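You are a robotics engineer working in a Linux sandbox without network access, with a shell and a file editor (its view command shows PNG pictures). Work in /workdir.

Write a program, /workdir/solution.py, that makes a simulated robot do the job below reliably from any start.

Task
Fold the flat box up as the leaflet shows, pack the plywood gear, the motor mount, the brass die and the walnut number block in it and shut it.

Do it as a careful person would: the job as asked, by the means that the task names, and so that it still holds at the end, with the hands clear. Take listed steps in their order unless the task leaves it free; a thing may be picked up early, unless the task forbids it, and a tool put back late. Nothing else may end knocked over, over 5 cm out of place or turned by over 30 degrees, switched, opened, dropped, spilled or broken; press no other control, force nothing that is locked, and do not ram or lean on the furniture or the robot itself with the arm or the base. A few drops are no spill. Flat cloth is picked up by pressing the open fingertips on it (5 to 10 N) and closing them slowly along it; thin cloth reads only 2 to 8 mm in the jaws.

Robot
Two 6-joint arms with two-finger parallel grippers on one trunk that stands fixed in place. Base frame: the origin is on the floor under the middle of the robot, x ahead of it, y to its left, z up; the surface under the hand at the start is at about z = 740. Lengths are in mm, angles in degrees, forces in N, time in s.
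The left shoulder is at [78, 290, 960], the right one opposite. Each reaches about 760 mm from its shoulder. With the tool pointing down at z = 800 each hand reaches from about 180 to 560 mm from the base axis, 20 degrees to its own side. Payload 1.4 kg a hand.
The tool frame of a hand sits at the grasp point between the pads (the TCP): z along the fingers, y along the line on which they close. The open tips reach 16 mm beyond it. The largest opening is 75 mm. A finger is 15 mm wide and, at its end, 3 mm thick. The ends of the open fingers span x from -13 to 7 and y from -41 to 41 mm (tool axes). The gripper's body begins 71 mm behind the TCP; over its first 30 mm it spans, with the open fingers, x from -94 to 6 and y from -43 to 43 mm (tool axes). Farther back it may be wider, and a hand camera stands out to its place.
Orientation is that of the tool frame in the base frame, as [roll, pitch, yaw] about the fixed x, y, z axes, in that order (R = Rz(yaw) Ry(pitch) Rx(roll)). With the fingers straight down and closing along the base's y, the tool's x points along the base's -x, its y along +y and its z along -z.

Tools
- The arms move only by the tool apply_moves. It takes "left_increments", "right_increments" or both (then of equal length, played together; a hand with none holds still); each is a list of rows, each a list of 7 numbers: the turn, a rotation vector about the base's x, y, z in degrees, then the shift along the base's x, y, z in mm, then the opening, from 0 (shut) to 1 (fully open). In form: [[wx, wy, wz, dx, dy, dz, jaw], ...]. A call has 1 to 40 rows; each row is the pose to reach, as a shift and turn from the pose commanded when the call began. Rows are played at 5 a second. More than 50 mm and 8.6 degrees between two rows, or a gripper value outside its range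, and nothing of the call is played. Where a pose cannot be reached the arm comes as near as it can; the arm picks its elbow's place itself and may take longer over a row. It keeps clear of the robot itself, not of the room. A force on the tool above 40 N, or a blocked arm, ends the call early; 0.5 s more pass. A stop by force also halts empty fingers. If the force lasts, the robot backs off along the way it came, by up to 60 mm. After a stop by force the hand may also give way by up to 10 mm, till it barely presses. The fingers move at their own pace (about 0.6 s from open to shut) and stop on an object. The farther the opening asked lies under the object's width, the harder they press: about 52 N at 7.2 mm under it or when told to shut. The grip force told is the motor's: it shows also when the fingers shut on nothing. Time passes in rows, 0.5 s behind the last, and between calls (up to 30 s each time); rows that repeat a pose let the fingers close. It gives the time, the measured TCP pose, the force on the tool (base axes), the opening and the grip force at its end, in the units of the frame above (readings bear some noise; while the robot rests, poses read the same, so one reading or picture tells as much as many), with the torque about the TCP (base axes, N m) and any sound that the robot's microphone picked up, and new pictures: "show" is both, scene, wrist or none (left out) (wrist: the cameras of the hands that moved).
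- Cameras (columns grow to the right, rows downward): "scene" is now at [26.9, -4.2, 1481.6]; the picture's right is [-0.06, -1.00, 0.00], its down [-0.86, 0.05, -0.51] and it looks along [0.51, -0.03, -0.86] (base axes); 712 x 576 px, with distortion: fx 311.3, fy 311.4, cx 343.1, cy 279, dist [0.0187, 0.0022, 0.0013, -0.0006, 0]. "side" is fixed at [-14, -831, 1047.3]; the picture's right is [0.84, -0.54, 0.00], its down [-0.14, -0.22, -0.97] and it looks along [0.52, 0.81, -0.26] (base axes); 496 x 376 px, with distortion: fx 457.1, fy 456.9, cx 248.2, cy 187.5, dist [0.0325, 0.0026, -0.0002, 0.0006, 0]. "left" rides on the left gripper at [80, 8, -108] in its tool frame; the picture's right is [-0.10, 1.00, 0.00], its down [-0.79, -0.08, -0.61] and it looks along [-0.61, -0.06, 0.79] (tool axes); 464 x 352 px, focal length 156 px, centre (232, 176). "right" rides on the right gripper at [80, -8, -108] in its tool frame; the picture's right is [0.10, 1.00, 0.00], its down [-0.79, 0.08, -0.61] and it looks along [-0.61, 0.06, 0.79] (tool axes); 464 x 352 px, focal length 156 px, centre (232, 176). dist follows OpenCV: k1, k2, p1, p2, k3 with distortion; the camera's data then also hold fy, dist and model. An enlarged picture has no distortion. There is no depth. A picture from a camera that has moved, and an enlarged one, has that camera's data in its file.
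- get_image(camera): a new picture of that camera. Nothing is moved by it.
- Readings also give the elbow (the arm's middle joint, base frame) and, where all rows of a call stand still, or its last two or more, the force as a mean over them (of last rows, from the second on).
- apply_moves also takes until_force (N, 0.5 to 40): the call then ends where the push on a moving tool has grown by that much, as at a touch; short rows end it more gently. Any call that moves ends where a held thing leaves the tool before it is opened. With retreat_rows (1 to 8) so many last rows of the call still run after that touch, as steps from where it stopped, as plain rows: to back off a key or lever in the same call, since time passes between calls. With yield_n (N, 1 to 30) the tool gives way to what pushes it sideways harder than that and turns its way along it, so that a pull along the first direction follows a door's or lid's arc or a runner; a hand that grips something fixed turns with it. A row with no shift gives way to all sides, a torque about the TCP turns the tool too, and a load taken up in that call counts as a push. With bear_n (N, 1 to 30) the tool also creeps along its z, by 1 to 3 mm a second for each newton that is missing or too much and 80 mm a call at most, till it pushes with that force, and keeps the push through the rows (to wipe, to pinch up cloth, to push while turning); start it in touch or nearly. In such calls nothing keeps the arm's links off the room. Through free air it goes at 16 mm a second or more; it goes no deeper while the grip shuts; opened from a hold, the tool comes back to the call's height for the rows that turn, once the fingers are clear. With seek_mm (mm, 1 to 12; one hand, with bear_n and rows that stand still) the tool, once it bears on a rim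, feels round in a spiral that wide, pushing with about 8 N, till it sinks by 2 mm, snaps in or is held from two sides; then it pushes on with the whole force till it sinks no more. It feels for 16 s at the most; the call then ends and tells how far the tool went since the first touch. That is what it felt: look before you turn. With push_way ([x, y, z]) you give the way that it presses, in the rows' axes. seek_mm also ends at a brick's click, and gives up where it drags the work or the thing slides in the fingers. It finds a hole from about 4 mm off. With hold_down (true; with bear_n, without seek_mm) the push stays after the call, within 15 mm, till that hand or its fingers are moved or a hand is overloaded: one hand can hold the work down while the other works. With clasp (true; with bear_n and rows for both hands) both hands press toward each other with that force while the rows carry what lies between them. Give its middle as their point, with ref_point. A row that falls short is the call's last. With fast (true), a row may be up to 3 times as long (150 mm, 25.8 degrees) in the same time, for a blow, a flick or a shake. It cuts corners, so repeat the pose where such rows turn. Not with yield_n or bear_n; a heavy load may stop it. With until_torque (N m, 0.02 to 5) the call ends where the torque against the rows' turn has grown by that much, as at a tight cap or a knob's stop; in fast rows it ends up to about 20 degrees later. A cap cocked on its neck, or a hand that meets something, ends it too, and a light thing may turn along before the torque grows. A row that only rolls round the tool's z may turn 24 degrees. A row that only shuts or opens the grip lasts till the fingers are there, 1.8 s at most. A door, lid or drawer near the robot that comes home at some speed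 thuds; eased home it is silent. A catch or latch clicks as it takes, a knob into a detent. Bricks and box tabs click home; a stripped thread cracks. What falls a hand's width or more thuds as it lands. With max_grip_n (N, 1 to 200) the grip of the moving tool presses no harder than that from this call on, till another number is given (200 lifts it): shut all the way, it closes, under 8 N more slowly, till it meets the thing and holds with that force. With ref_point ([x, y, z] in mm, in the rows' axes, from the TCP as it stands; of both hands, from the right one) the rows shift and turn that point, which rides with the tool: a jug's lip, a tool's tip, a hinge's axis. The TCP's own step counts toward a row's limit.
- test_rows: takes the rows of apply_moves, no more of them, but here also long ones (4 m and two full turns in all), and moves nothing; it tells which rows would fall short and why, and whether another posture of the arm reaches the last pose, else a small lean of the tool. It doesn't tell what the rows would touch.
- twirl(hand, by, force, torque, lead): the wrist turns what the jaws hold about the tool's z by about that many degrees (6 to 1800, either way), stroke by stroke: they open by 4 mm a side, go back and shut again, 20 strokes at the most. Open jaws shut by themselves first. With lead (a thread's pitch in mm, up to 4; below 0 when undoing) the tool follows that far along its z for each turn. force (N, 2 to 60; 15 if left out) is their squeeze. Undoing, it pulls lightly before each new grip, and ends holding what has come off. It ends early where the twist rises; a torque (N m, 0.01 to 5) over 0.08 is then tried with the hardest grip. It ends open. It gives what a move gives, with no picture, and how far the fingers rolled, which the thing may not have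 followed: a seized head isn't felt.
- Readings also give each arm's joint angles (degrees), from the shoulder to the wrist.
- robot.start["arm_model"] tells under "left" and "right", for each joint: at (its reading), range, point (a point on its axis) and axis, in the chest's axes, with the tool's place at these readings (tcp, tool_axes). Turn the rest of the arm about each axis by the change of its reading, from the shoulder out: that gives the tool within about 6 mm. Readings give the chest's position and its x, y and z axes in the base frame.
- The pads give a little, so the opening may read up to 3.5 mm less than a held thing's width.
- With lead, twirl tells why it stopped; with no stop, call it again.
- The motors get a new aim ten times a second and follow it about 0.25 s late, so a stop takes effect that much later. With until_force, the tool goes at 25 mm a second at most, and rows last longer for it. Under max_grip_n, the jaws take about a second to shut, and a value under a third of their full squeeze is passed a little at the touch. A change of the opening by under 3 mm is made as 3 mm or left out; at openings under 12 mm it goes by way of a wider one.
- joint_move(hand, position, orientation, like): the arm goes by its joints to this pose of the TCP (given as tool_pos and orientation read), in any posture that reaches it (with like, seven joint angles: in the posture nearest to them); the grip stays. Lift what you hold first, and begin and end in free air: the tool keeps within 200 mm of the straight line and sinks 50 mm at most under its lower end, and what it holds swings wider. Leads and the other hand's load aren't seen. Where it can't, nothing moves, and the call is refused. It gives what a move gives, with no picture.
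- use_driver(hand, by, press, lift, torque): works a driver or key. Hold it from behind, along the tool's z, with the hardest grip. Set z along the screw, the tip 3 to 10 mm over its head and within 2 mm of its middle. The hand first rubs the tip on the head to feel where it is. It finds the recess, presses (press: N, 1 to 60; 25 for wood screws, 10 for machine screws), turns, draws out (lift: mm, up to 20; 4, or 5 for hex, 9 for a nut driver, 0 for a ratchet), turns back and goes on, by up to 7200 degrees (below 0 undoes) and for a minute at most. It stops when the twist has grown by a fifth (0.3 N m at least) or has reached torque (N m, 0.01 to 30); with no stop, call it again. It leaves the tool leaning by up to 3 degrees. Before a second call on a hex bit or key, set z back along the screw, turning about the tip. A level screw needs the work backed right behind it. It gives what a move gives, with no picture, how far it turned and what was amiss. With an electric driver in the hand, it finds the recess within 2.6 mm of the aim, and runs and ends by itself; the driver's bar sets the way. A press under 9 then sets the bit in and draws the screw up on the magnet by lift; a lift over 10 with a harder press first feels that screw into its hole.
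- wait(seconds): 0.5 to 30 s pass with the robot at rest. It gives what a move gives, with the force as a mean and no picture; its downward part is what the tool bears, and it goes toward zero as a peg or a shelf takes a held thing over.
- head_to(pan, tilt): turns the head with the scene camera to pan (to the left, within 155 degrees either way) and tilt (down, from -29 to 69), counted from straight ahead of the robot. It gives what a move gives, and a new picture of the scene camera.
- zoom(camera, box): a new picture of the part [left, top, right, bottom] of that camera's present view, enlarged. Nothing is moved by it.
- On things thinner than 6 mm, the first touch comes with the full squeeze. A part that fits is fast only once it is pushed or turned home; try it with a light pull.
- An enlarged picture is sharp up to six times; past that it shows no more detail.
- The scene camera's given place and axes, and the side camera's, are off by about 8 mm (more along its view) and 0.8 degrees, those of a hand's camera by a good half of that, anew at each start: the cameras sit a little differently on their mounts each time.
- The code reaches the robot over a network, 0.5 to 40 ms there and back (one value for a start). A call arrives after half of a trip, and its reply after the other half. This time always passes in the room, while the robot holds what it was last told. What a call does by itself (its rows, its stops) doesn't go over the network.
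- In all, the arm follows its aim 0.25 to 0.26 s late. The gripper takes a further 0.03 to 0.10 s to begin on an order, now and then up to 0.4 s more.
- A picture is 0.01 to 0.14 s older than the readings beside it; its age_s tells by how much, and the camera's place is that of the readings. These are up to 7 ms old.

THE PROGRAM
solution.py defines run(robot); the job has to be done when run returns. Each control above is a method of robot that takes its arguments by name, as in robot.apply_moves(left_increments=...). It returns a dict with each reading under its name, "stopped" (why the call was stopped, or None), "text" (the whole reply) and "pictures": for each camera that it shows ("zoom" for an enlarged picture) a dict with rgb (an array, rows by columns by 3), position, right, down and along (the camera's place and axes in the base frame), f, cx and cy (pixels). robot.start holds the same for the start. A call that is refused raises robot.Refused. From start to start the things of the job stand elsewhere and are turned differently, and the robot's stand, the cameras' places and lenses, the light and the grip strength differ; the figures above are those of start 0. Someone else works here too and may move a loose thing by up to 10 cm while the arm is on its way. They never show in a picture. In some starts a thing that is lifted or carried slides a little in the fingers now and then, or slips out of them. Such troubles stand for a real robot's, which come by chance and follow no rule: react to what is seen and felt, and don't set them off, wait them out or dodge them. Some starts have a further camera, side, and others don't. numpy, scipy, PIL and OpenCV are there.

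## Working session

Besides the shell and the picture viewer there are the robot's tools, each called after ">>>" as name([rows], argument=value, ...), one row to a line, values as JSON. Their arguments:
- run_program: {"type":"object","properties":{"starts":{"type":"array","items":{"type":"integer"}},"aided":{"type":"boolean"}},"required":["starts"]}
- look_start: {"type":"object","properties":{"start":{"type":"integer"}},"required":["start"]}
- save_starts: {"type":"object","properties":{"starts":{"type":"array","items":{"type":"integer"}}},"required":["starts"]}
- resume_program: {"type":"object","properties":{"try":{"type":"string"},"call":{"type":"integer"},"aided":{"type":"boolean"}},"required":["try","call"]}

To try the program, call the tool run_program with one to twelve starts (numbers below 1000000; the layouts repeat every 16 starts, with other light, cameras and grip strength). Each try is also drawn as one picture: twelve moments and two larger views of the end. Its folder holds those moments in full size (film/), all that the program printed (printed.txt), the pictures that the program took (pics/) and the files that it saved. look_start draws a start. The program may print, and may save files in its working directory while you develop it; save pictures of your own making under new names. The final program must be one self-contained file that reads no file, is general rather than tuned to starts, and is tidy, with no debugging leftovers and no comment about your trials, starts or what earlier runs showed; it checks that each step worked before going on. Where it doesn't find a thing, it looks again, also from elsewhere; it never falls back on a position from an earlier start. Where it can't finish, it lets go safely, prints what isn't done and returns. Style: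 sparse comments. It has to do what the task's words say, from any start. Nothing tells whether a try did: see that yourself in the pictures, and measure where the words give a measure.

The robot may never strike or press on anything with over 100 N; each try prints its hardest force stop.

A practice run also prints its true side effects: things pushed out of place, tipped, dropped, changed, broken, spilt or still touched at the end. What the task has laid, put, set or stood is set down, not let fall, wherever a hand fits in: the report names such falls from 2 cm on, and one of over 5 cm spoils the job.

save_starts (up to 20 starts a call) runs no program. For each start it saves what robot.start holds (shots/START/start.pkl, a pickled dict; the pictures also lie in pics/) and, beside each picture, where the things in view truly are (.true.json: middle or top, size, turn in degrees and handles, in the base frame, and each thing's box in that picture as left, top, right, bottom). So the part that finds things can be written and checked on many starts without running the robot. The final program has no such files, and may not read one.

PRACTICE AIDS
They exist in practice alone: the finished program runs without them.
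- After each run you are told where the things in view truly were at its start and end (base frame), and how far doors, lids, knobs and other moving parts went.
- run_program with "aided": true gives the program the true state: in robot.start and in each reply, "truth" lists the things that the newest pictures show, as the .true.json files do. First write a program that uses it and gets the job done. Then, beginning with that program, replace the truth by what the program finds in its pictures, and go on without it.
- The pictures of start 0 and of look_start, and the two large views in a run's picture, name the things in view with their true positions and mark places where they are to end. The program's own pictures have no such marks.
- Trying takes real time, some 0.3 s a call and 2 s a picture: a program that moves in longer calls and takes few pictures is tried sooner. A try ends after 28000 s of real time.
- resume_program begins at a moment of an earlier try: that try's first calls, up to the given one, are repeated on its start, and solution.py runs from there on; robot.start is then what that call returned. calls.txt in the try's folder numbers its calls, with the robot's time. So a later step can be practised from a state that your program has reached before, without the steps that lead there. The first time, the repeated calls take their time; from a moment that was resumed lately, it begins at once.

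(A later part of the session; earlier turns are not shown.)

```bash
cd /workdir; ls; ls runs | tail -30; wc -l solution.py; cat dev/modules.txt; wc -l dev/*.py | tail -60
```

```text
dev
dev_bak_058
pics
runs
shots
solution.py
start0
080_start74
081_start74
082_start71
083_start74
084_start74
085_start74
086_start106
086_start80
086_start81
086_start83
086_start85
086_start87
086_start89
086_start90
086_start91
086_start92
086_start94
086_start95
087_start100
087_start102
087_start104
087_start105
087_start109
087_start111
087_start119
087_start122
087_start96
087_start97
087_start98
087_start99
2464 solution.py
kin shape model vision survey belief motion plan watch strokes fold pack
     7 dev/ds.py
    27 dev/e1.py
    22 dev/e2.py
    32 dev/e3.py
     7 dev/e4.py
    23 dev/e5.py
    24 dev/e6.py
    24 dev/e7.py
    26 dev/e8.py
    12 dev/e9.py
    93 dev/ed1.py
    36 dev/ed2.py
    32 dev/ed3.py
     6 dev/edit.py
  2394 dev/final_v1.py
  2444 dev/final_v2.py
   270 dev/fold.py
    10 dev/g1.py
    12 dev/g2.py
    22 dev/g3.py
    26 dev/g4.py
    10 dev/g5.py
    18 dev/g6.py
    11 dev/g7.py
   108 dev/hooks.py
   102 dev/kin.py
    16 dev/lg.py
    24 dev/lib.py
    13 dev/main.py
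    20 dev/maps.py
    26 dev/mkset.py
    96 dev/model.py
   201 dev/motion.py
    33 dev/off.py
    22 dev/olib.py
   346 dev/pack.py
   286 dev/plan.py
    18 dev/planview.py
    33 dev/ps.py
     2 dev/r_all.py
     6 dev/r_res.py
     3 dev/r_short.py
    30 dev/replay.py
     9 dev/see.py
   134 dev/shape.py
     5 dev/sn.py
    30 dev/stress.py
   268 dev/strokes.py
   146 dev/survey.py
     6 dev/t2.py
    11 dev/t3.py
    25 dev/t4.py
     9 dev/t5.py
    20 dev/t6.py
    24 dev/t7.py
     8 dev/t8.py
     6 dev/t9.py
   208 dev/vision.py
   270 dev/watch.py
  8596 total
```

```bash
cd /workdir; cat dev/pack.py
```

```text
# Room for the parts in the box's frame, clear of the ears, the wings and the flap.
CELLS = [(u, v, CARD / 2) for u in (-38, 22) for v in (-36, 36)]
OPEN_BOX = {**dict.fromkeys(CREASES, 88), 'back': 38, 'lid': 0}
PACKING_LOW, PACKING_HIGH = vec(-75, -77, -99), vec(60, 77, 99)


def grasp_poses(places, yaws, pitch):
    """Tool poses [place, yaw] for gripping a part whose underside lies at these places."""
    tip = np.asarray(places, float)[:, None] + (10 + 3 * abs(np.sin(np.radians(pitch)))) * UP
    return tip_poses(turns(2, yaws) @ ry(pitch) @ DOWN, tip) @ pose(p=(0, 0, 7))


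def rake_stroke(angles, name, part, pulls, costs):
    """The shut fingers reach out over a part, hook its far edge or its hole, and draw it along the table."""
    R, half = leanings(66, 30000, 4)[0], PARTS[name] / 2
    pull, cost = np.resize(pulls, (len(R), 3)), np.resize(costs, len(R))
    way = pull / np.linalg.norm(pull, axis=1, keepdims=True)
    outward = -(R[:, :2, 2] * way[:, :2]).sum(1) > np.maximum(0.87 * np.linalg.norm(R[:, :2, 2], axis=1), 0.3)
    R, pull, cost, way = R[outward], pull[outward], cost[outward], way[outward] @ part[:3, :3]
    beyond = 12 + (half[0] + 0 * way[:, 0] if name in ROUND else (half[:2] / (np.abs(way[:, :2]) + 1e-6)).min(1))
    beyond[::2] *= name != 'motor mount'
    tip = -way * beyond[:, None]
    points = SHUT_FINGERS @ np.swapaxes(part[:3, :3].T @ R, 1, 2) + tip[:, None]
    radius = np.hypot(points[..., 0], points[..., 1])
    over = radius < half[0] + 2 if name in ROUND else (np.abs(points[..., :2]) < half[:2]).all(-1) & (radius > 11 * (name == 'motor mount'))
    depth = np.minimum(np.where(over, points[..., 2], 99).min(1) - lowest_tip(R), 11)
    T = tip_poses(R, apply(part, tip + (2 * half[2] - depth - lowest_tip(R))[:, None] * UP))
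    T = np.stack([lifted(T, z * UP + k * pull) for z, k in ((50, 0), (9, 0), (3, 0), (0, 0), (0, 0), (0, 1), (0, 1), (6, 0.9), (50, 0.9))], 1)
    cost += (11 - depth) / 2 + 10 * (1 - np.abs(way).max(1)) * (name not in ROUND)
    return Stroke(T[depth > 3], 0, shapes_of(angles, [{}]), vec(0, 0, 0, 0, 2, 2, 2, 0, 0), (), cost[depth > 3])


def descent(T):
    return [lifted(T, z * UP) for z in (9, 5, 2, 0, 0)]


def part_rim(name):
    half = PARTS[name] / 2
    if name in ROUND:
        return turns(2, np.arange(0, 360, 30))[:, :, 0] * half[0]
    return half * np.array([(x, y, 0) for x in (-1, 0, 1) for y in (-1, 0, 1)])


def arm_reach(points):
    return np.min([np.linalg.norm((points - arm_root(side))[..., :2], axis=-1) for side in SIGN], 0)


class Packer(Folder):
    placed, missed = False, UP

    def is_packed(self, name):
        return name in self.room.blocks and block_gap(
            apply(inv(self.belief.box()) @ self.part_pose(name), part_rim(name)), PACKING_LOW, PACKING_HIGH).max() < 0

    def picks(self, name, box, angles):
        """Ways of gripping a part, for each tilt of the hand and each of the part's widths."""
        shapes = shapes_of(angles, [{}])
        for pitch in (0, 12, -12, 24, -24, 35, -35, 45, -45):
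            for width, yaws in ([(PARTS[name][0], np.arange(0, 360, 7.5))] if name in ROUND else zip(PARTS[name][1::-1], ((0, 180), (90, 270)))):
                T = inv(box) @ self.part_pose(name) @ grasp_poses([(0, 0, 0)], yaws, pitch)[0]
                stroke = Stroke(np.stack([hover(T, 75), T], 1), min(width + 22, 75), shapes, 0, ('base',), abs(pitch) / 7 + width / 15)
                yield pitch, width, self.room.ways(stroke, box, touched=(name,))

    def transfer_ways(self, name, places, cost, goal=None):
        """The best ways of taking a part and of putting it at any of these places, square to the box.
        With a goal, the hand must get at it again when the box stands open there."""
        box, best = self.belief.box(), (-np.inf, None)
        now = panel_poses(np.eye(4), self.belief.angles())
        later = now if goal is None else panel_poses(inv(box) @ goal, OPEN_BOX)
        shapes = {key: np.stack([now[key]] * 3 + [later[key]]) for key in PANELS}
        yaws = np.arange(0, 360, 22.5 if name in ROUND else 90)
        for pitch, width, picks in self.picks(name, box, self.belief.angles()):
            if not picks or picks[0].score + 14 < best[0]:
                continue
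            rims = part_rim(name) @ np.swapaxes(box[:3, :3] @ turns(2, yaws + 90 * (width > PARTS[name][1])), 1, 2)
            gap = self.room.gap(places[:, None, None] + rims + 5 * UP, (name,)).min(-1)
            T = lifted(grasp_poses(apply(inv(box), places), yaws, pitch)[gap > 3], 0.5 * UP)
            costs = (cost[:, None] + np.maximum(12 - gap, 0) / 2)[gap > 3]
            openings = np.minimum(width + vec(10, 10, 10, 10 if goal is None else 28), 75)
            stroke = Stroke(np.stack([hover(T, 90), hover(T, 30), T, T], 1), openings, shapes, 0, ('base',), costs + abs(pitch) / 7)
            for put in self.room.ways(stroke, box, sorted({pick.side for pick in picks}), touched=(name,)):
                pick = next(pick for pick in picks if pick.side == put.side)
                if pick.score + put.score > best[0]:
                    best = pick.score + put.score, (pick, put)
        return best[1]

    def close_in(self, name, way):
        """Brings the hand over a part and gives how the part is seen to lie from there, compared with what was thought.
        A part that has been found again where it was last missed is only hidden."""
        self.make_room(way)
        self.go(way)
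        thought = self.part_pose(name)
        place = thought[:3, 3]
        if not (self.spot(name, self.picture(way.side), place, 30, 0.55) or np.linalg.norm(place - self.missed) < 12
                or self.spot(name, self.close_up(place + vec(120, 120, 0) * [[1], [-1]]), place, 110)):
            del self.room.blocks[name]
            self.missed = place
            raise Mishap('the %s is not where it was' % name)
        self.missed = UP
        seen = min((self.part_pose(name) @ pose(rz(a)) for a in (0, 180)), key=lambda T: strides(T, thought, 1, 1))
        seen = pose(thought[:3, :3], seen[:3, 3]) if name in ROUND else seen
        if strides(seen, thought, 18, 14) > 1:
            raise Mishap('the %s has been moved' % name)
        return seen @ inv(thought)

    def transfer(self, name, pick, put, packing):
        side, arm, box = pick.side, self.arms[pick.side], self.belief.box()
        width, grasp = put.opening[0] - 10, inv(self.part_pose(name)) @ box @ pick.T[1]
        T = self.close_in(name, pick) @ box @ pick.T
        self.follow(side, [T[0], *descent(T[1])], pick.opening[0], max_grip_n=200)
        self.play({side: [T[1]] * 5}, {side: 0})
        del self.room.blocks[name]
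        self.carried = side, T
        holding = lambda: width - 8 < arm.width < width + 4
        if not holding():
            raise Mishap('the %s is not in the jaws' % name)
        self.follow(side, T[0])
        self.make_room(put)
        self.go(put, opening=0)
        if packing:
            self.look(side)
        T = (self.belief.box() if packing else box) @ put.T
        self.follow(side, [T[1], *descent(T[2])], mm=12)
        if not holding():
            raise Mishap('the %s has slipped' % name)
        self.carried = None
        self.set_part(name, lifted(T[2] @ inv(grasp), -0.5 * UP))
        self.play({side: [T[2]] * 4}, {side: put.opening[0] / 75})
        self.follow(side, T[[1, 0]])
        self.spot(name, self.picture(side), self.part_pose(name)[:3, 3], 25)

    def awkwardness(self, name, places):
        """How much too far off, or too close to other things, a part would lie at these places."""
        wanting = (arm_reach(places) - 520, 1.5 * (105 - self.room.gap(places + 160 * UP)),
                   90 - card_gap(places + 70 * UP, self.belief.panels()), (50 - self.room.gap(places + 9 * UP, (name,))) / 2)
        return np.maximum(wanting, 0).sum(0)

    def rake_way(self, name):
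        """A way of drawing a part to where it is easier to grip."""
        box, T = self.belief.box(), self.part_pose(name)
        pulls = np.concatenate([turns(2, np.arange(0, 360, 10))[:, :, 0] * length for length in (30, 65)])
        rims = apply(T, part_rim(name)) + 9 * UP + pulls[:, None] * vec(0, 0.5, 1)[:, None, None, None]
        gaps = np.minimum(np.minimum(self.room.gap(rims, (name,)), card_gap(rims, self.belief.panels())), self.room.inset(rims)).min(2)
        gain = self.awkwardness(name, T[:3, 3]) - self.awkwardness(name, T[:3, 3] + pulls)
        good = (gaps[1:] > np.minimum(gaps[0], 8)).all(0) & (gain > 0.4 * np.linalg.norm(pulls, axis=1))
        if not good.any():
            return None
        stroke = rake_stroke(self.belief.angles(), name, inv(box) @ T, pulls[good] @ box[:3, :3], -gain[good] / 8)
        return next(iter(self.room.ways(stroke, box, tried=90, touched=(name,))), None)

    def rake(self, name, way):
        T = self.belief.box() @ way.T
        T = self.close_in(name, way) @ T
        self.follow(way.side, T, 0, way.pushes, mm=8)
        place = self.part_pose(name)[:3, 3] + (T[5] - T[4])[:3, 3] / 2
        del self.room.blocks[name]
        self.spot(name, self.picture(way.side), place, 55, 0.6)

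    def handle(self, action, name, way, *more):
        self.tries['handle', name] += 1
        if self.tries['handle', name] > 16:
            raise Trouble('the %s can not be brought to its place' % name)
        try:
            action(name, way, *more)
        except Mishap:
            if self.carried and self.arms[way.side].width < 20:
                self.last_seen[name] = self.arms[way.side].tool()[:3, 3] * (1, 1, 0) + TABLE_Z * UP
            self.withdraw()
            self.disturb()
            self.measure(way.side)
        self.seek()

    def seek(self):
        """Looks for the parts that are missing, with the arms in other places each time."""
        for turn in range(8):
            self.check_things()
            for name in PARTS:
                for near in (self.belief.box()[:3, 3], self.last_seen.get(name, vec(600, 0, TABLE_Z))):
                    if name not in self.room.blocks and turn:
                        self.spot(name, self.close_up(near + vec(170, 170, 0) * [[1], [-1]]), near, 220)
            missing = [name for name in PARTS if name not in self.room.blocks]
            if not missing:
                return
            side = self.glance(apply(inv(self.belief.box()), self.last_seen.get(missing[0], vec(550, 100, TABLE_Z))) * (turn % 4 > 1)) if turn % 2 else None
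            if side:
                self.spot(missing[0], self.picture(side), self.arms[side].tool()[:3, 3], 250)
            else:
                for side in SIGN:
                    self.park(side, parks=np.roll(PARKS[::-1], -turn, 0))
        raise Trouble('the %s is not to be seen' % missing[0])

    def set_aside(self, name, goal, plans, shunned=UP):
        """Puts a part at a handy place on the table where there is room left, well away from a shunned point."""
        spots = plan_grid((450, 0), (280, 700), 14, TABLE_Z).reshape(-1, 3)
        distance = np.linalg.norm(spots - self.part_pose(name)[:3, 3], axis=1)
        keep = (self.room.inset(spots) > 42) & (arm_reach(spots) < 600) & (spots[:, 0] > 230) & (distance > 40)
        keep &= (np.linalg.norm(spots - shunned, axis=1) > 200) & (self.room.gap(spots + 160 * UP) > 105)
        spots, distance = spots[keep], distance[keep]
        room = np.minimum(self.room_left(spots + 3 * UP, goal, plans) - 50, self.room.gap(spots + 5 * UP, (name,)) - 46)
        cost = distance / 100 + np.maximum(25 - room, 0) / 6 + np.maximum(arm_reach(spots) - 530, 0) / 10
        order = [i for i in np.argsort(cost) if room[i] > 0]
        order = order[:6] + order[6:200:10]
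        if ways := order and self.transfer_ways(name, spots[order], cost[order], goal):
            self.handle(self.transfer, name, *ways, False)
        return bool(ways)

    def draw_nearer(self, name):
        if way := self.rake_way(name):
            self.handle(self.rake, name, way)
        return bool(way)

    def bring_near(self, name, goal, plans=()):
        return self.set_aside(name, goal, plans) or self.draw_nearer(name)

    def pack_one(self, name):
        shifts = np.array([(du, dv, 0) for du in (-5, 0, 5) for dv in (-6, 0, 6)])
        places = apply(self.belief.box(), (np.array(CELLS)[:, None] + shifts).reshape(-1, 3))
        if ways := self.transfer_ways(name, places, np.tile(np.linalg.norm(shifts, axis=1) / 3, len(CELLS))):
            self.handle(self.transfer, name, *ways, True)
        return bool(ways)

    def nearest_first(self, names):
        return sorted(names, key=lambda name: arm_reach(self.part_pose(name)[:3, 3]))

    def pack(self):
        self.seek()
        while left := self.nearest_first(name for name in PARTS if not self.is_packed(name)):
            if any(map(self.pack_one, left)) or any(self.bring_near(name, self.belief.box()) for name in left):
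                self.room.margin = 10
            elif self.room.margin > 0:
                self.room.margin -= 5
            else:
                raise Trouble('the %s can not be reached' % left[0])

    def carry_way(self, goal):
        box, angles = self.belief.box(), self.belief.angles()
        path = np.array([blend(box, goal, t) for t in (0, 0, 0, 0.25, 0.5, 0.75, 1, 1, 1)])
        rims = rim_points(panel_poses(path[2:7], angles), PANELS)[0][:, ::2]
        gaps = self.room.gap(rims).min(1)
        if gaps[1:].min() < min(gaps[0] - 2, 10):
            return None
        strokes = [carry_stroke(angles, name, roll) for name in SIDES if angles[name] > 55 for roll in (-10, 5)] or [slide_stroke(angles)]
        return max((way for stroke in strokes for way in self.room.ways(stroke, path)), key=lambda way: way.score, default=None)

    def places_for_box(self):
        """Poses in front of the robot at which the box's base is on the table and the blank clear of everything, the likely ones first."""
        x, y, heading = (a.ravel() for a in np.meshgrid(np.arange(320, 500, 20), np.arange(-240, 120, 20), np.arange(50, 111, 6)))
        boxes = poses_of(turns(2, heading), np.c_[x, y, 0 * x + FLOOR_Z])
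        corners = outline('base') @ np.swapaxes(boxes[:, :3, :3], 1, 2) + boxes[:, None, :3, 3]
        gap = self.room.gap(rim_points(panel_poses(boxes, self.belief.angles()), PANELS)[0][:, ::4]).min(1)
        inset = self.room.inset(corners).min(1)
        cost = np.hypot(np.hypot((x - 400) / 35, (y + 70) / 70), (heading - 82) / 12) + np.maximum(70 - gap, 0) / 30 + np.maximum(25 - inset, 0) / 20
        return [boxes[i] for i in np.argsort(cost) if gap[i] > 15 and inset[i] > -5]

    def best_places(self, urgency):
        """Poses for the box, with the ways of carrying it there and of as many coming steps as can be done there."""
        coming, found, hard = coming_steps(self.belief.angles(), self.tries), [], []
        here = self.belief.box()
        for count, box in enumerate([here] + self.places_for_box()[:240]):
            most = max([len(plans) for _, _, plans, _ in found], default=1)
            if any(i < most and not self.plan(coming[i][1], box) for i in hard):
                continue
            carry = box is here or self.carry_way(box)
            plans = list(takewhile(bool, (self.plan(choices, box) for _, choices in coming))) if carry else []
            if carry and len(plans) < len(coming):
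                hard = [len(plans)] + [i for i in hard if i != len(plans)]
            if plans:
                scores = [min(plan[0] / (len(plan) - 1), 8) for plan in plans]
                found.append((10 * len(plans) + min(scores) + np.mean(scores) + urgency * scores[0] + 2 * (box is here), box, plans, carry))
            if sum(len(plans) == len(coming) for _, _, plans, _ in found) >= 5:
                break
        return sorted(found, key=lambda item: -item[0])

    def room_left(self, points, goal, ways):
        """How far points just above the table are from the box on its way to a goal, and from the hands on theirs."""
        box, angles = self.belief.box(), self.belief.angles()
        gaps = [card_gap(points, panel_poses(blend(box, goal, t), angles)) for t in np.linspace(0, 1, 6)]
        for way in ways:
            step, ball = np.nonzero(way.balls[..., 2] - RADII < TABLE_Z + 30)
            gaps.append((np.linalg.norm(points[:, None, :2] - way.balls[step, ball, :2], axis=-1) - RADII[ball]).min(1, initial=999))
        return np.min(gaps, 0)

    def is_awkward(self, name, goal):
        """Whether a part would be hard to grip with the box standing open at a goal."""
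        with self.room.without(set(PARTS) - {name}):
            return not any(picks and picks[0].score > -13 for *_, picks in self.picks(name, goal, OPEN_BOX))

    def clear_for(self, goal, ways):
        """Sets aside the parts that would be in the way of the box or the hands, and fetches those that would be out of reach."""
        in_way = lambda name: self.room_left(apply(self.part_pose(name), part_rim(name)) + 3 * UP, goal, ways).min() < 12
        while due := self.nearest_first(name for name in self.wanted if in_way(name) or self.is_awkward(name, goal)):
            place = self.part_pose(due[0])[:3, 3]
            crowd = [name for name in self.nearest_first(PARTS) if 0 < np.linalg.norm(self.part_pose(name)[:3, 3] - place) < 190]
            if not any(self.bring_near(name, goal, ways) for name in due) and not any(self.set_aside(name, goal, ways, place) for name in crowd):
                break
        return not any(map(in_way, self.wanted))

    def relocate(self, step):
        """Sets aside the parts that are in the way and slides the box to where the hands can get at this step and those after it."""
        self.tries['relocate', step] += 1
        if self.tries['relocate', step] > 5:
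            raise Trouble('there is no place where the hands can get at the box')
        if self.wanted:
            self.seek()
        with self.room.without(PARTS):
            places = self.best_places(self.tries['relocate', step] ** 2 / 2)
        for _, goal, plans, carry in places[:6]:
            ways = [way for plan in plans for way in plan[1:]] + [carry] * (carry is not True)
            if self.clear_for(goal, ways) and (way := carry is True or self.carry_way(goal)):
                if way is not True:
                    self.attempt(self.carry, {side: (self.belief[side], 5) for side in SIDES if self.belief[side] > 55}, way, goal)
                self.placed = strides(self.belief.box(), goal, 25, 7) < 1
                return

    def fold_up(self):
        while steps := next_steps(self.belief.angles(), self.tries):
            if is_latched(self.belief.angles()) and self.clicks < 2 and self.tries['roll', 'front'] < 3:
                steps = [('roll', 'front')]
            ready = self.placed or steps[0][1] in SIDES or self.tries['relocate', steps[0]] > 1
            if not (ready and self.take(steps)):
                self.relocate(steps[0])

    def close(self):
        self.wanted, step = (), ('shut', 'lid')
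        for name in PARTS:
            self.room.blocks.pop(name, None)
        while not is_shut(self.belief.angles()):
            if not self.take([step]):
                self.relocate(step)
        if not self.in_sight:
            raise Mishap('the box is not to be seen')

    def persist(self, stage):
        """Runs a stage, and takes it up again after a mishap between its steps."""
        for turn in range(7):
            try:
                if turn:
                    self.withdraw()
                    self.disturb()
                    self.measure('right')
                return stage()
            except (Mishap, self.robot.Refused) as mishap:
                reason = mishap
        raise Trouble(reason)
```

```bash
cd /workdir/dev; cat fold.py; cat main.py
```

```text
LATCHED = {'top': (78, 2), 'inner': (101, 2), **dict.fromkeys(('front',) + SIDES + FRONT_EARS, (89.5, 2))}
HALF_LATCHED = {'front': (88, 20), 'top': (76, 25), 'inner': (98, 25)}
UNROLLED = {'front': (45, 20), 'top': (25, 25), 'inner': (45, 25), **dict.fromkeys(SIDES, (83, 4))}


def is_latched(angles):
    return angles['front'] > 75 and angles['top'] + angles['inner'] > 150


def is_shut(angles):
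    return angles['back'] > 85 and angles['back'] + angles['lid'] > 176


def next_steps(angles, tries):
    """What may be done next, in the leaflet's order. A fold that has been tried often, or that the hands
    can't get at, may stand a little less upright."""
    def short(kind, names, least, free=1):
        return [(kind, name) for name in names if angles[name] < least - 2.5 * max(tries[kind, name] - free, 0)
                - 6 * max(tries['relocate', (kind, name)] - 2, 0)]

    def raising(names, least):
        return short('prise', names, 30, 3) + [step for step in short('bend', names, least) if not short('prise', step[1:], 30, 3)]

    if not is_latched(angles):
        lip = angles['front'] * 1.9 + angles['top'] + angles['inner'] * 0.9
        folded = max(angles[name] for name in FRONT_EARS) > 30
        free = [side for side in SIDES if all(angles[name] < 30 for name in FRONT_EARS + BACK_EARS if PANELS[name][0] == side)]
        return (raising(free, 79) or [('prise', 'top')] * bool(lip < (14 if folded else 17.5) - max(tries['prise', 'top'] - 2, 0))
                or short('straighten', SIDES, 74)
                or short('sweep', BACK_EARS, 84) + short('sweep', FRONT_EARS, 78) * bool(angles['front'] < 30)
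                or short('straighten', SIDES, 81) or [('roll', 'front')])
    slope = angles['back'] + angles['lid']
    if angles['back'] < 27:
        wings = raising(WINGS, 60) + [step for step in short('overbend', WINGS, 88.5, 2) if not raising(step[1:], 60)]
        return (slope < 11 and (raising(['flap'], 60) or wings) or short('sweep', BACK_EARS, 82 + 4 * tries['sweep', 'back'], 2)
                or [('sweep', 'back')] * bool(slope >= 11) + [('lift', 'back')] * bool(slope < 20))
    return []


def outcome(step, angles):
    """The angles to expect after a step, and how far off they may be."""
    kind, name = step
    if step == ('prise', 'top'):
        return {'front': (angles['front'], 2.5), 'top': (angles['top'] + 3, 7), 'inner': (angles['inner'] + 4, 7)}
    if kind == 'prise':
        return {name: (angles[name] + 12, 10)}
    if name in SIDES + WINGS + ('flap',):
        return {name: (92, 6) if kind == 'overbend' else (83, 8)}
    if 'ear' in name:
        return {name: (87, 10), PANELS[name][0]: (angles[PANELS[name][0]], 5)}
    return {('roll', 'front'): LATCHED,
            ('lift', 'back'): {'back': (18, 7), 'lid': (1, 4.5), 'flap': (angles['flap'], 8)},
            ('sweep', 'back'): {'back': (38, 10), 'lid': (angles['lid'], 5)},
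            ('shut', 'lid'): {'back': (90, 16), 'lid': (91, 22)}}[step]


def strokes_for(step, angles, tried=0):
    """The strokes that do a step, for one hand or both; the later ones are second best."""
    kind, name = step
    if kind == 'prise':
        return ([prise_stroke(angles, name, most)] for most in (46, 40, 34))
    if kind == 'bend':
        lesser = overbend_stroke if angles[name] > 54 else bend_stroke
        return ([make(angles, name, most)] for make, most in ((bend_stroke, 52), (bend_stroke, 49), (lesser, 32), (lesser, 24)))
    if kind == 'overbend':
        return ([overbend_stroke(angles, name, most, min(159 + 6 * tried, 171))] for most in (32, 24))
    if kind == 'straighten':
        return [[carry_stroke(angles, name, 1)]]
    if kind == 'lift':
        return (lift_strokes(angles, roll) for roll in (35, 27, 20))
    if 'ear' in name:  # the back wall jams under an ear that stands out over its crease
        return (ear_strokes(angles, name, most + 6 * bool(tried)) for most in ((165, 157) if name in BACK_EARS else (155,)))
    return [{'roll': roll_strokes, 'sweep': back_strokes, 'shut': lid_strokes}[kind](angles)]


def coming_steps(angles, tries):
    """The steps that are left, each with its strokes, if all goes well."""
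    steps, angles = [], dict(angles)
    while not is_shut(angles):
        step = (next_steps(angles, tries) or [('shut', 'lid')])[0]
        steps.append((step, list(strokes_for(step, angles))))
        angles.update({name: angle for name, (angle, _) in outcome(step, angles).items()})
        if step[0] == 'prise':
            angles[step[1]] = 20 if step[1] == 'top' else 35
    return steps


class Folder(Watcher):
    def __init__(self, robot):
        super().__init__(robot)
        self.tries = Counter()

    def with_presses(self, ways, press, box):
        """Those ways of rolling whose pinch leaves room for the other hand to press on the wall."""
        presses, kept = self.room.ways(press, box, sorted({OTHER[way.side] for way in ways}), 120), []
        for way in ways:
            if others := [p for p in presses if p.side != way.side]:
                gaps = arms_gap(np.array([p.balls[-1] for p in others])[:, None], way.balls[-3:]).min(1)
                lean = np.abs(deflection(others[0].side, np.array([p.q[-1] for p in others]), -25 * UP)).max(1)
                merits = (gaps > 16) * (30 + np.minimum(gaps, 30) / 2 + np.array([p.score for p in others]) / 2 - np.maximum(lean - 9, 0))
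                way.score, way.press = way.score + merits.max() - 45, others[merits.argmax()]
                kept += [way] * bool(merits.max())
        return sorted(kept, key=lambda way: -way.score)

    def plan(self, choices, box):
        """The best ways for any of these strokes with the box at this pose, and their score; or None."""
        best = None
        for rank, strokes in enumerate(choices):
            ways = self.room.ways(strokes[0], box)
            if len(strokes) > 2:
                ways = self.with_presses(ways, strokes[2], box)
            found = ways and (self.room.pair(ways, strokes[1], box) if strokes[1:] else (ways[0].score, ways[0]))
            if found and (not best or found[0] - 4 * rank > best[0]):
                best = found[0] - 4 * rank, *found[1:]
            if best and best[0] > 8 - 4 * rank:
                break
        return best

    def arrive(self, way, alone=True):
        """Brings a hand to a way's first pose and gives the way's poses as the box is seen from there."""
        if alone:
            self.make_room(way)
        planned = self.belief.panels()
        self.go(way, alone=alone)
        lost = not self.look(way.side) and self.in_sight
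        shift = rim_points(self.belief.panels(), PANELS)[0] - rim_points(planned, PANELS)[0]
        if lost or np.linalg.norm(shift, axis=-1).max() > 16:
            raise Mishap('the box is not as it was')
        return self.belief.box() @ way.T

    def pin(self, way, holder):
        self.follow(holder.side, self.arrive(holder)[:4], 0, holder.pushes[:4])
        return self.arrive(way, False)

    def unpin(self, holder):
        T = self.arms[holder.side].aimed()
        self.follow(holder.side, [T, hover(T, FLOOR_Z + 90)], 0)

    def prise(self, way):
        """The edge is gripped only as hard as the other finger's friction allows, so the push grows once that bears it all."""
        side, T, opening, pushes = way.side, self.arrive(way), way.opening, way.pushes
        self.follow(side, T[:6], opening[:6], pushes[:6], max_grip_n=200)
        firm = pushes * np.interp(np.arange(len(T)), (7, 9), (1, 1.7))[:, None]
        self.arms[side].most_lean = 12
        self.play({side: T[6:-5]}, {side: (opening[6] - 14) / 75}, {side: firm[6:-5]}, max_grip_n=18)
        self.arms[side].most_lean = Arm.most_lean
        self.follow(side, T[-5:], opening[-5:], pushes[-5:], max_grip_n=200)

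    def bend(self, way):
        T = self.arrive(way)
        self.follow(way.side, T[:-4], way.opening[:-4], way.pushes[:-4], max_grip_n=200)
        self.robot.wait(seconds=8)
        self.follow(way.side, T[-4:], way.opening[-4:], way.pushes[-4:])

    overbend = bend

    def straighten(self, way):
        """A wall that has been pushed outward stays leaning; a pinch sets it upright again."""
        self.follow(way.side, self.arrive(way), way.opening, max_grip_n=200)

    def sweep(self, way, holder, seconds=5, mm=14):
        T = self.pin(way, holder)
        self.follow(way.side, T[:-3], way.opening[:-3], mm=mm, max_grip_n=200)
        self.robot.wait(seconds=seconds)
        self.follow(way.side, T[-3:], way.opening[-3:], mm=mm)
        self.unpin(holder)

    def lift(self, way, holder):
        self.sweep(way, holder, 2, 20)

    def roll(self, way, holder):
        side, arm, T = way.side, self.arms[way.side], self.pin(way, holder)
        self.follow(side, T[:3], 0, max_grip_n=200)
        self.clicks *= self.belief['front'] > 75
        try:
            for i in range(3, len(T) - 2):
                if way.opening[i] and not way.opening[i - 1]:
                    self.disturb({name: (angle, 9) for name, angle in rolled(88, self.belief['top'] + self.belief['inner']).items()}, 6)
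                    self.fit(self.picture(side), (16, 8, 4, 3))
                    T = self.belief.box() @ way.T
                pressing = i >= len(T) - 7
                if self.force(side, T[i], way.opening[i], 18, 6, 3, not pressing) > (16 if pressing else 25):
                    raise Mishap('the front wall does not roll over')
            arm.load[:] = 0
            for opening in (14, 9.8):  # the jaws leave out small changes, and a tight pinch keeps the tabs from their slots
                self.follow(side, [T[-3]] * 3, opening)
            if self.clicks < 2:
                self.unpin(holder)
                self.disturb({name: (angle, 3) for name, angle in rolled(90, 178).items()}, 6)
                self.press_home(way.press)
        finally:
            arm.load[:] = 0
            self.follow(side, [lifted(arm.tool(), 3 * UP)] * 5, 75 * (arm.jaw > 0))
        self.follow(side, T[-1])
        self.unpin(holder)

    def press_home(self, way):
        arm = self.arms[way.side]
        self.go(way, alone=False)
        self.look(way.side)
        T = self.belief.box() @ way.T
        self.follow(way.side, T[[1, 1]], 0)
        arm.most_lean = 15
        for push in (10, 17, 21, 24, 26, 27):
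            if self.clicks < 2 and arm.tool()[2, 3] > T[1, 2, 3] - 22:
                self.follow(way.side, T[[1, 1, 1]], 0, -push * UP)
        arm.most_lean = Arm.most_lean
        self.follow(way.side, T[[1, 1]], 0, -5 * UP)

    def shut(self, way, holder):
        side, T = way.side, self.pin(way, holder)
        H = self.belief.box() @ holder.T
        self.follow(side, T[:10], 0)
        if self.force(side, T[10], 0, 8, 2.5) > 14:
            self.arms[side].load[:] = 0
            self.follow(side, T[9::-1], 0)
            raise Mishap('the lid sticks')
        self.follow(holder.side, H[10:14], 0, mm=8)
        self.force(holder.side, H[13], 0, 8, 2.5)
        for i in (14, 15, 16):
            self.play({side: [blend(T[i - 1], T[i], 0.5), T[i]], holder.side: [blend(H[i - 1], H[i], 0.5), H[i]]})
            self.arms[side].insist(T[i], 10)
        self.arms[holder.side].load[:] = 0
        self.follow(holder.side, H[17:19], 0)
        self.force(side, T[18], 0, 14, 3)
        self.follow(side, [T[19]] * 3, 0, -8 * UP)
        self.robot.wait(seconds=8)
        self.arms[side].load[:] = 0
        self.follow(side, T[19:], 0)

    def carry(self, way, goal):
        side, T = way.side, self.arrive(way)
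        self.follow(side, T[[0, 1, 2, 2, 2]], way.opening[[0, 1, 2, 2, 2]], way.pushes[[0, 1, 1, 2, 2]], max_grip_n=200)
        path = np.array([T[2]] + [B @ way.T[2] for B in line(self.belief.box(), goal, 12, 3) + [goal]])
        ahead = np.diff(path[:, :3, 3], axis=0)
        friction = -0.3 * way.pushes[2, 2] * ahead / np.maximum(np.linalg.norm(ahead, axis=1), 2)[:, None]
        self.play({side: path[1:]}, pushes={side: way.pushes[2] + friction})
        reached = self.arms[side].tool() @ inv(way.T[2])
        self.belief.put_box((*reached[:2, 3], np.degrees(np.arctan2(reached[1, 0], reached[0, 0]))), 6, 3)
        self.follow(side, self.belief.box() @ way.T[[7, 7, 8]], way.opening[7])

    def attempt(self, action, changes, way, *more):
        """Does something to the box and looks what has come of it."""
        try:
            action(way, *more)
        except Mishap:
            self.withdraw()
            changes = {name: ((angle + self.belief[name]) / 2, spread + abs(angle - self.belief[name]) / 3)
                       for name, (angle, spread) in changes.items()}
        if action == self.roll:
            changes = LATCHED if self.clicks > 1 else HALF_LATCHED if self.clicks else UNROLLED
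        self.disturb(changes)
        self.measure(way.side)

    def take(self, steps):
        """Does one of these steps, if the hands can get at it where the box lies; awkwardly only once moving the box has been tried."""
        self.check_things()
        for step in sorted(steps, key=lambda step: 'bend' not in step[0]):
            if self.tries[step] >= 8 + 4 * (step[0] == 'prise'):
                raise Trouble('the %s does not come right' % step[1].replace('_', ' ').strip('+-'))
            self.room.doubt = max(self.tries[step] - 2 * (step[0] == 'prise'), 0)
            found = self.plan(strokes_for(step, self.belief.angles(), self.tries[step]), self.belief.box())
            self.room.doubt = 0
            if found and (found[0] / (len(found) - 1) > -2 or self.tries['relocate', steps[0]]):
                self.tries[step] += 1
                self.attempt(getattr(self, step[0]), outcome(step, self.belief.angles()), *found[1:])
                return True
        return False


def run(robot):
    worker = Packer(robot)
    stages = [(worker.survey, 'the box is not folded'), (worker.fold_up, 'the box is not folded'),
              (worker.pack, 'the parts are not all packed'), (worker.close, 'the box is not shut')]
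    for stage, undone in stages:
        try:
            worker.persist(stage)
        except Exception as trouble:
            print('Not done: %s, because %s.' % (undone, trouble))
            break
    worker.leave()
```

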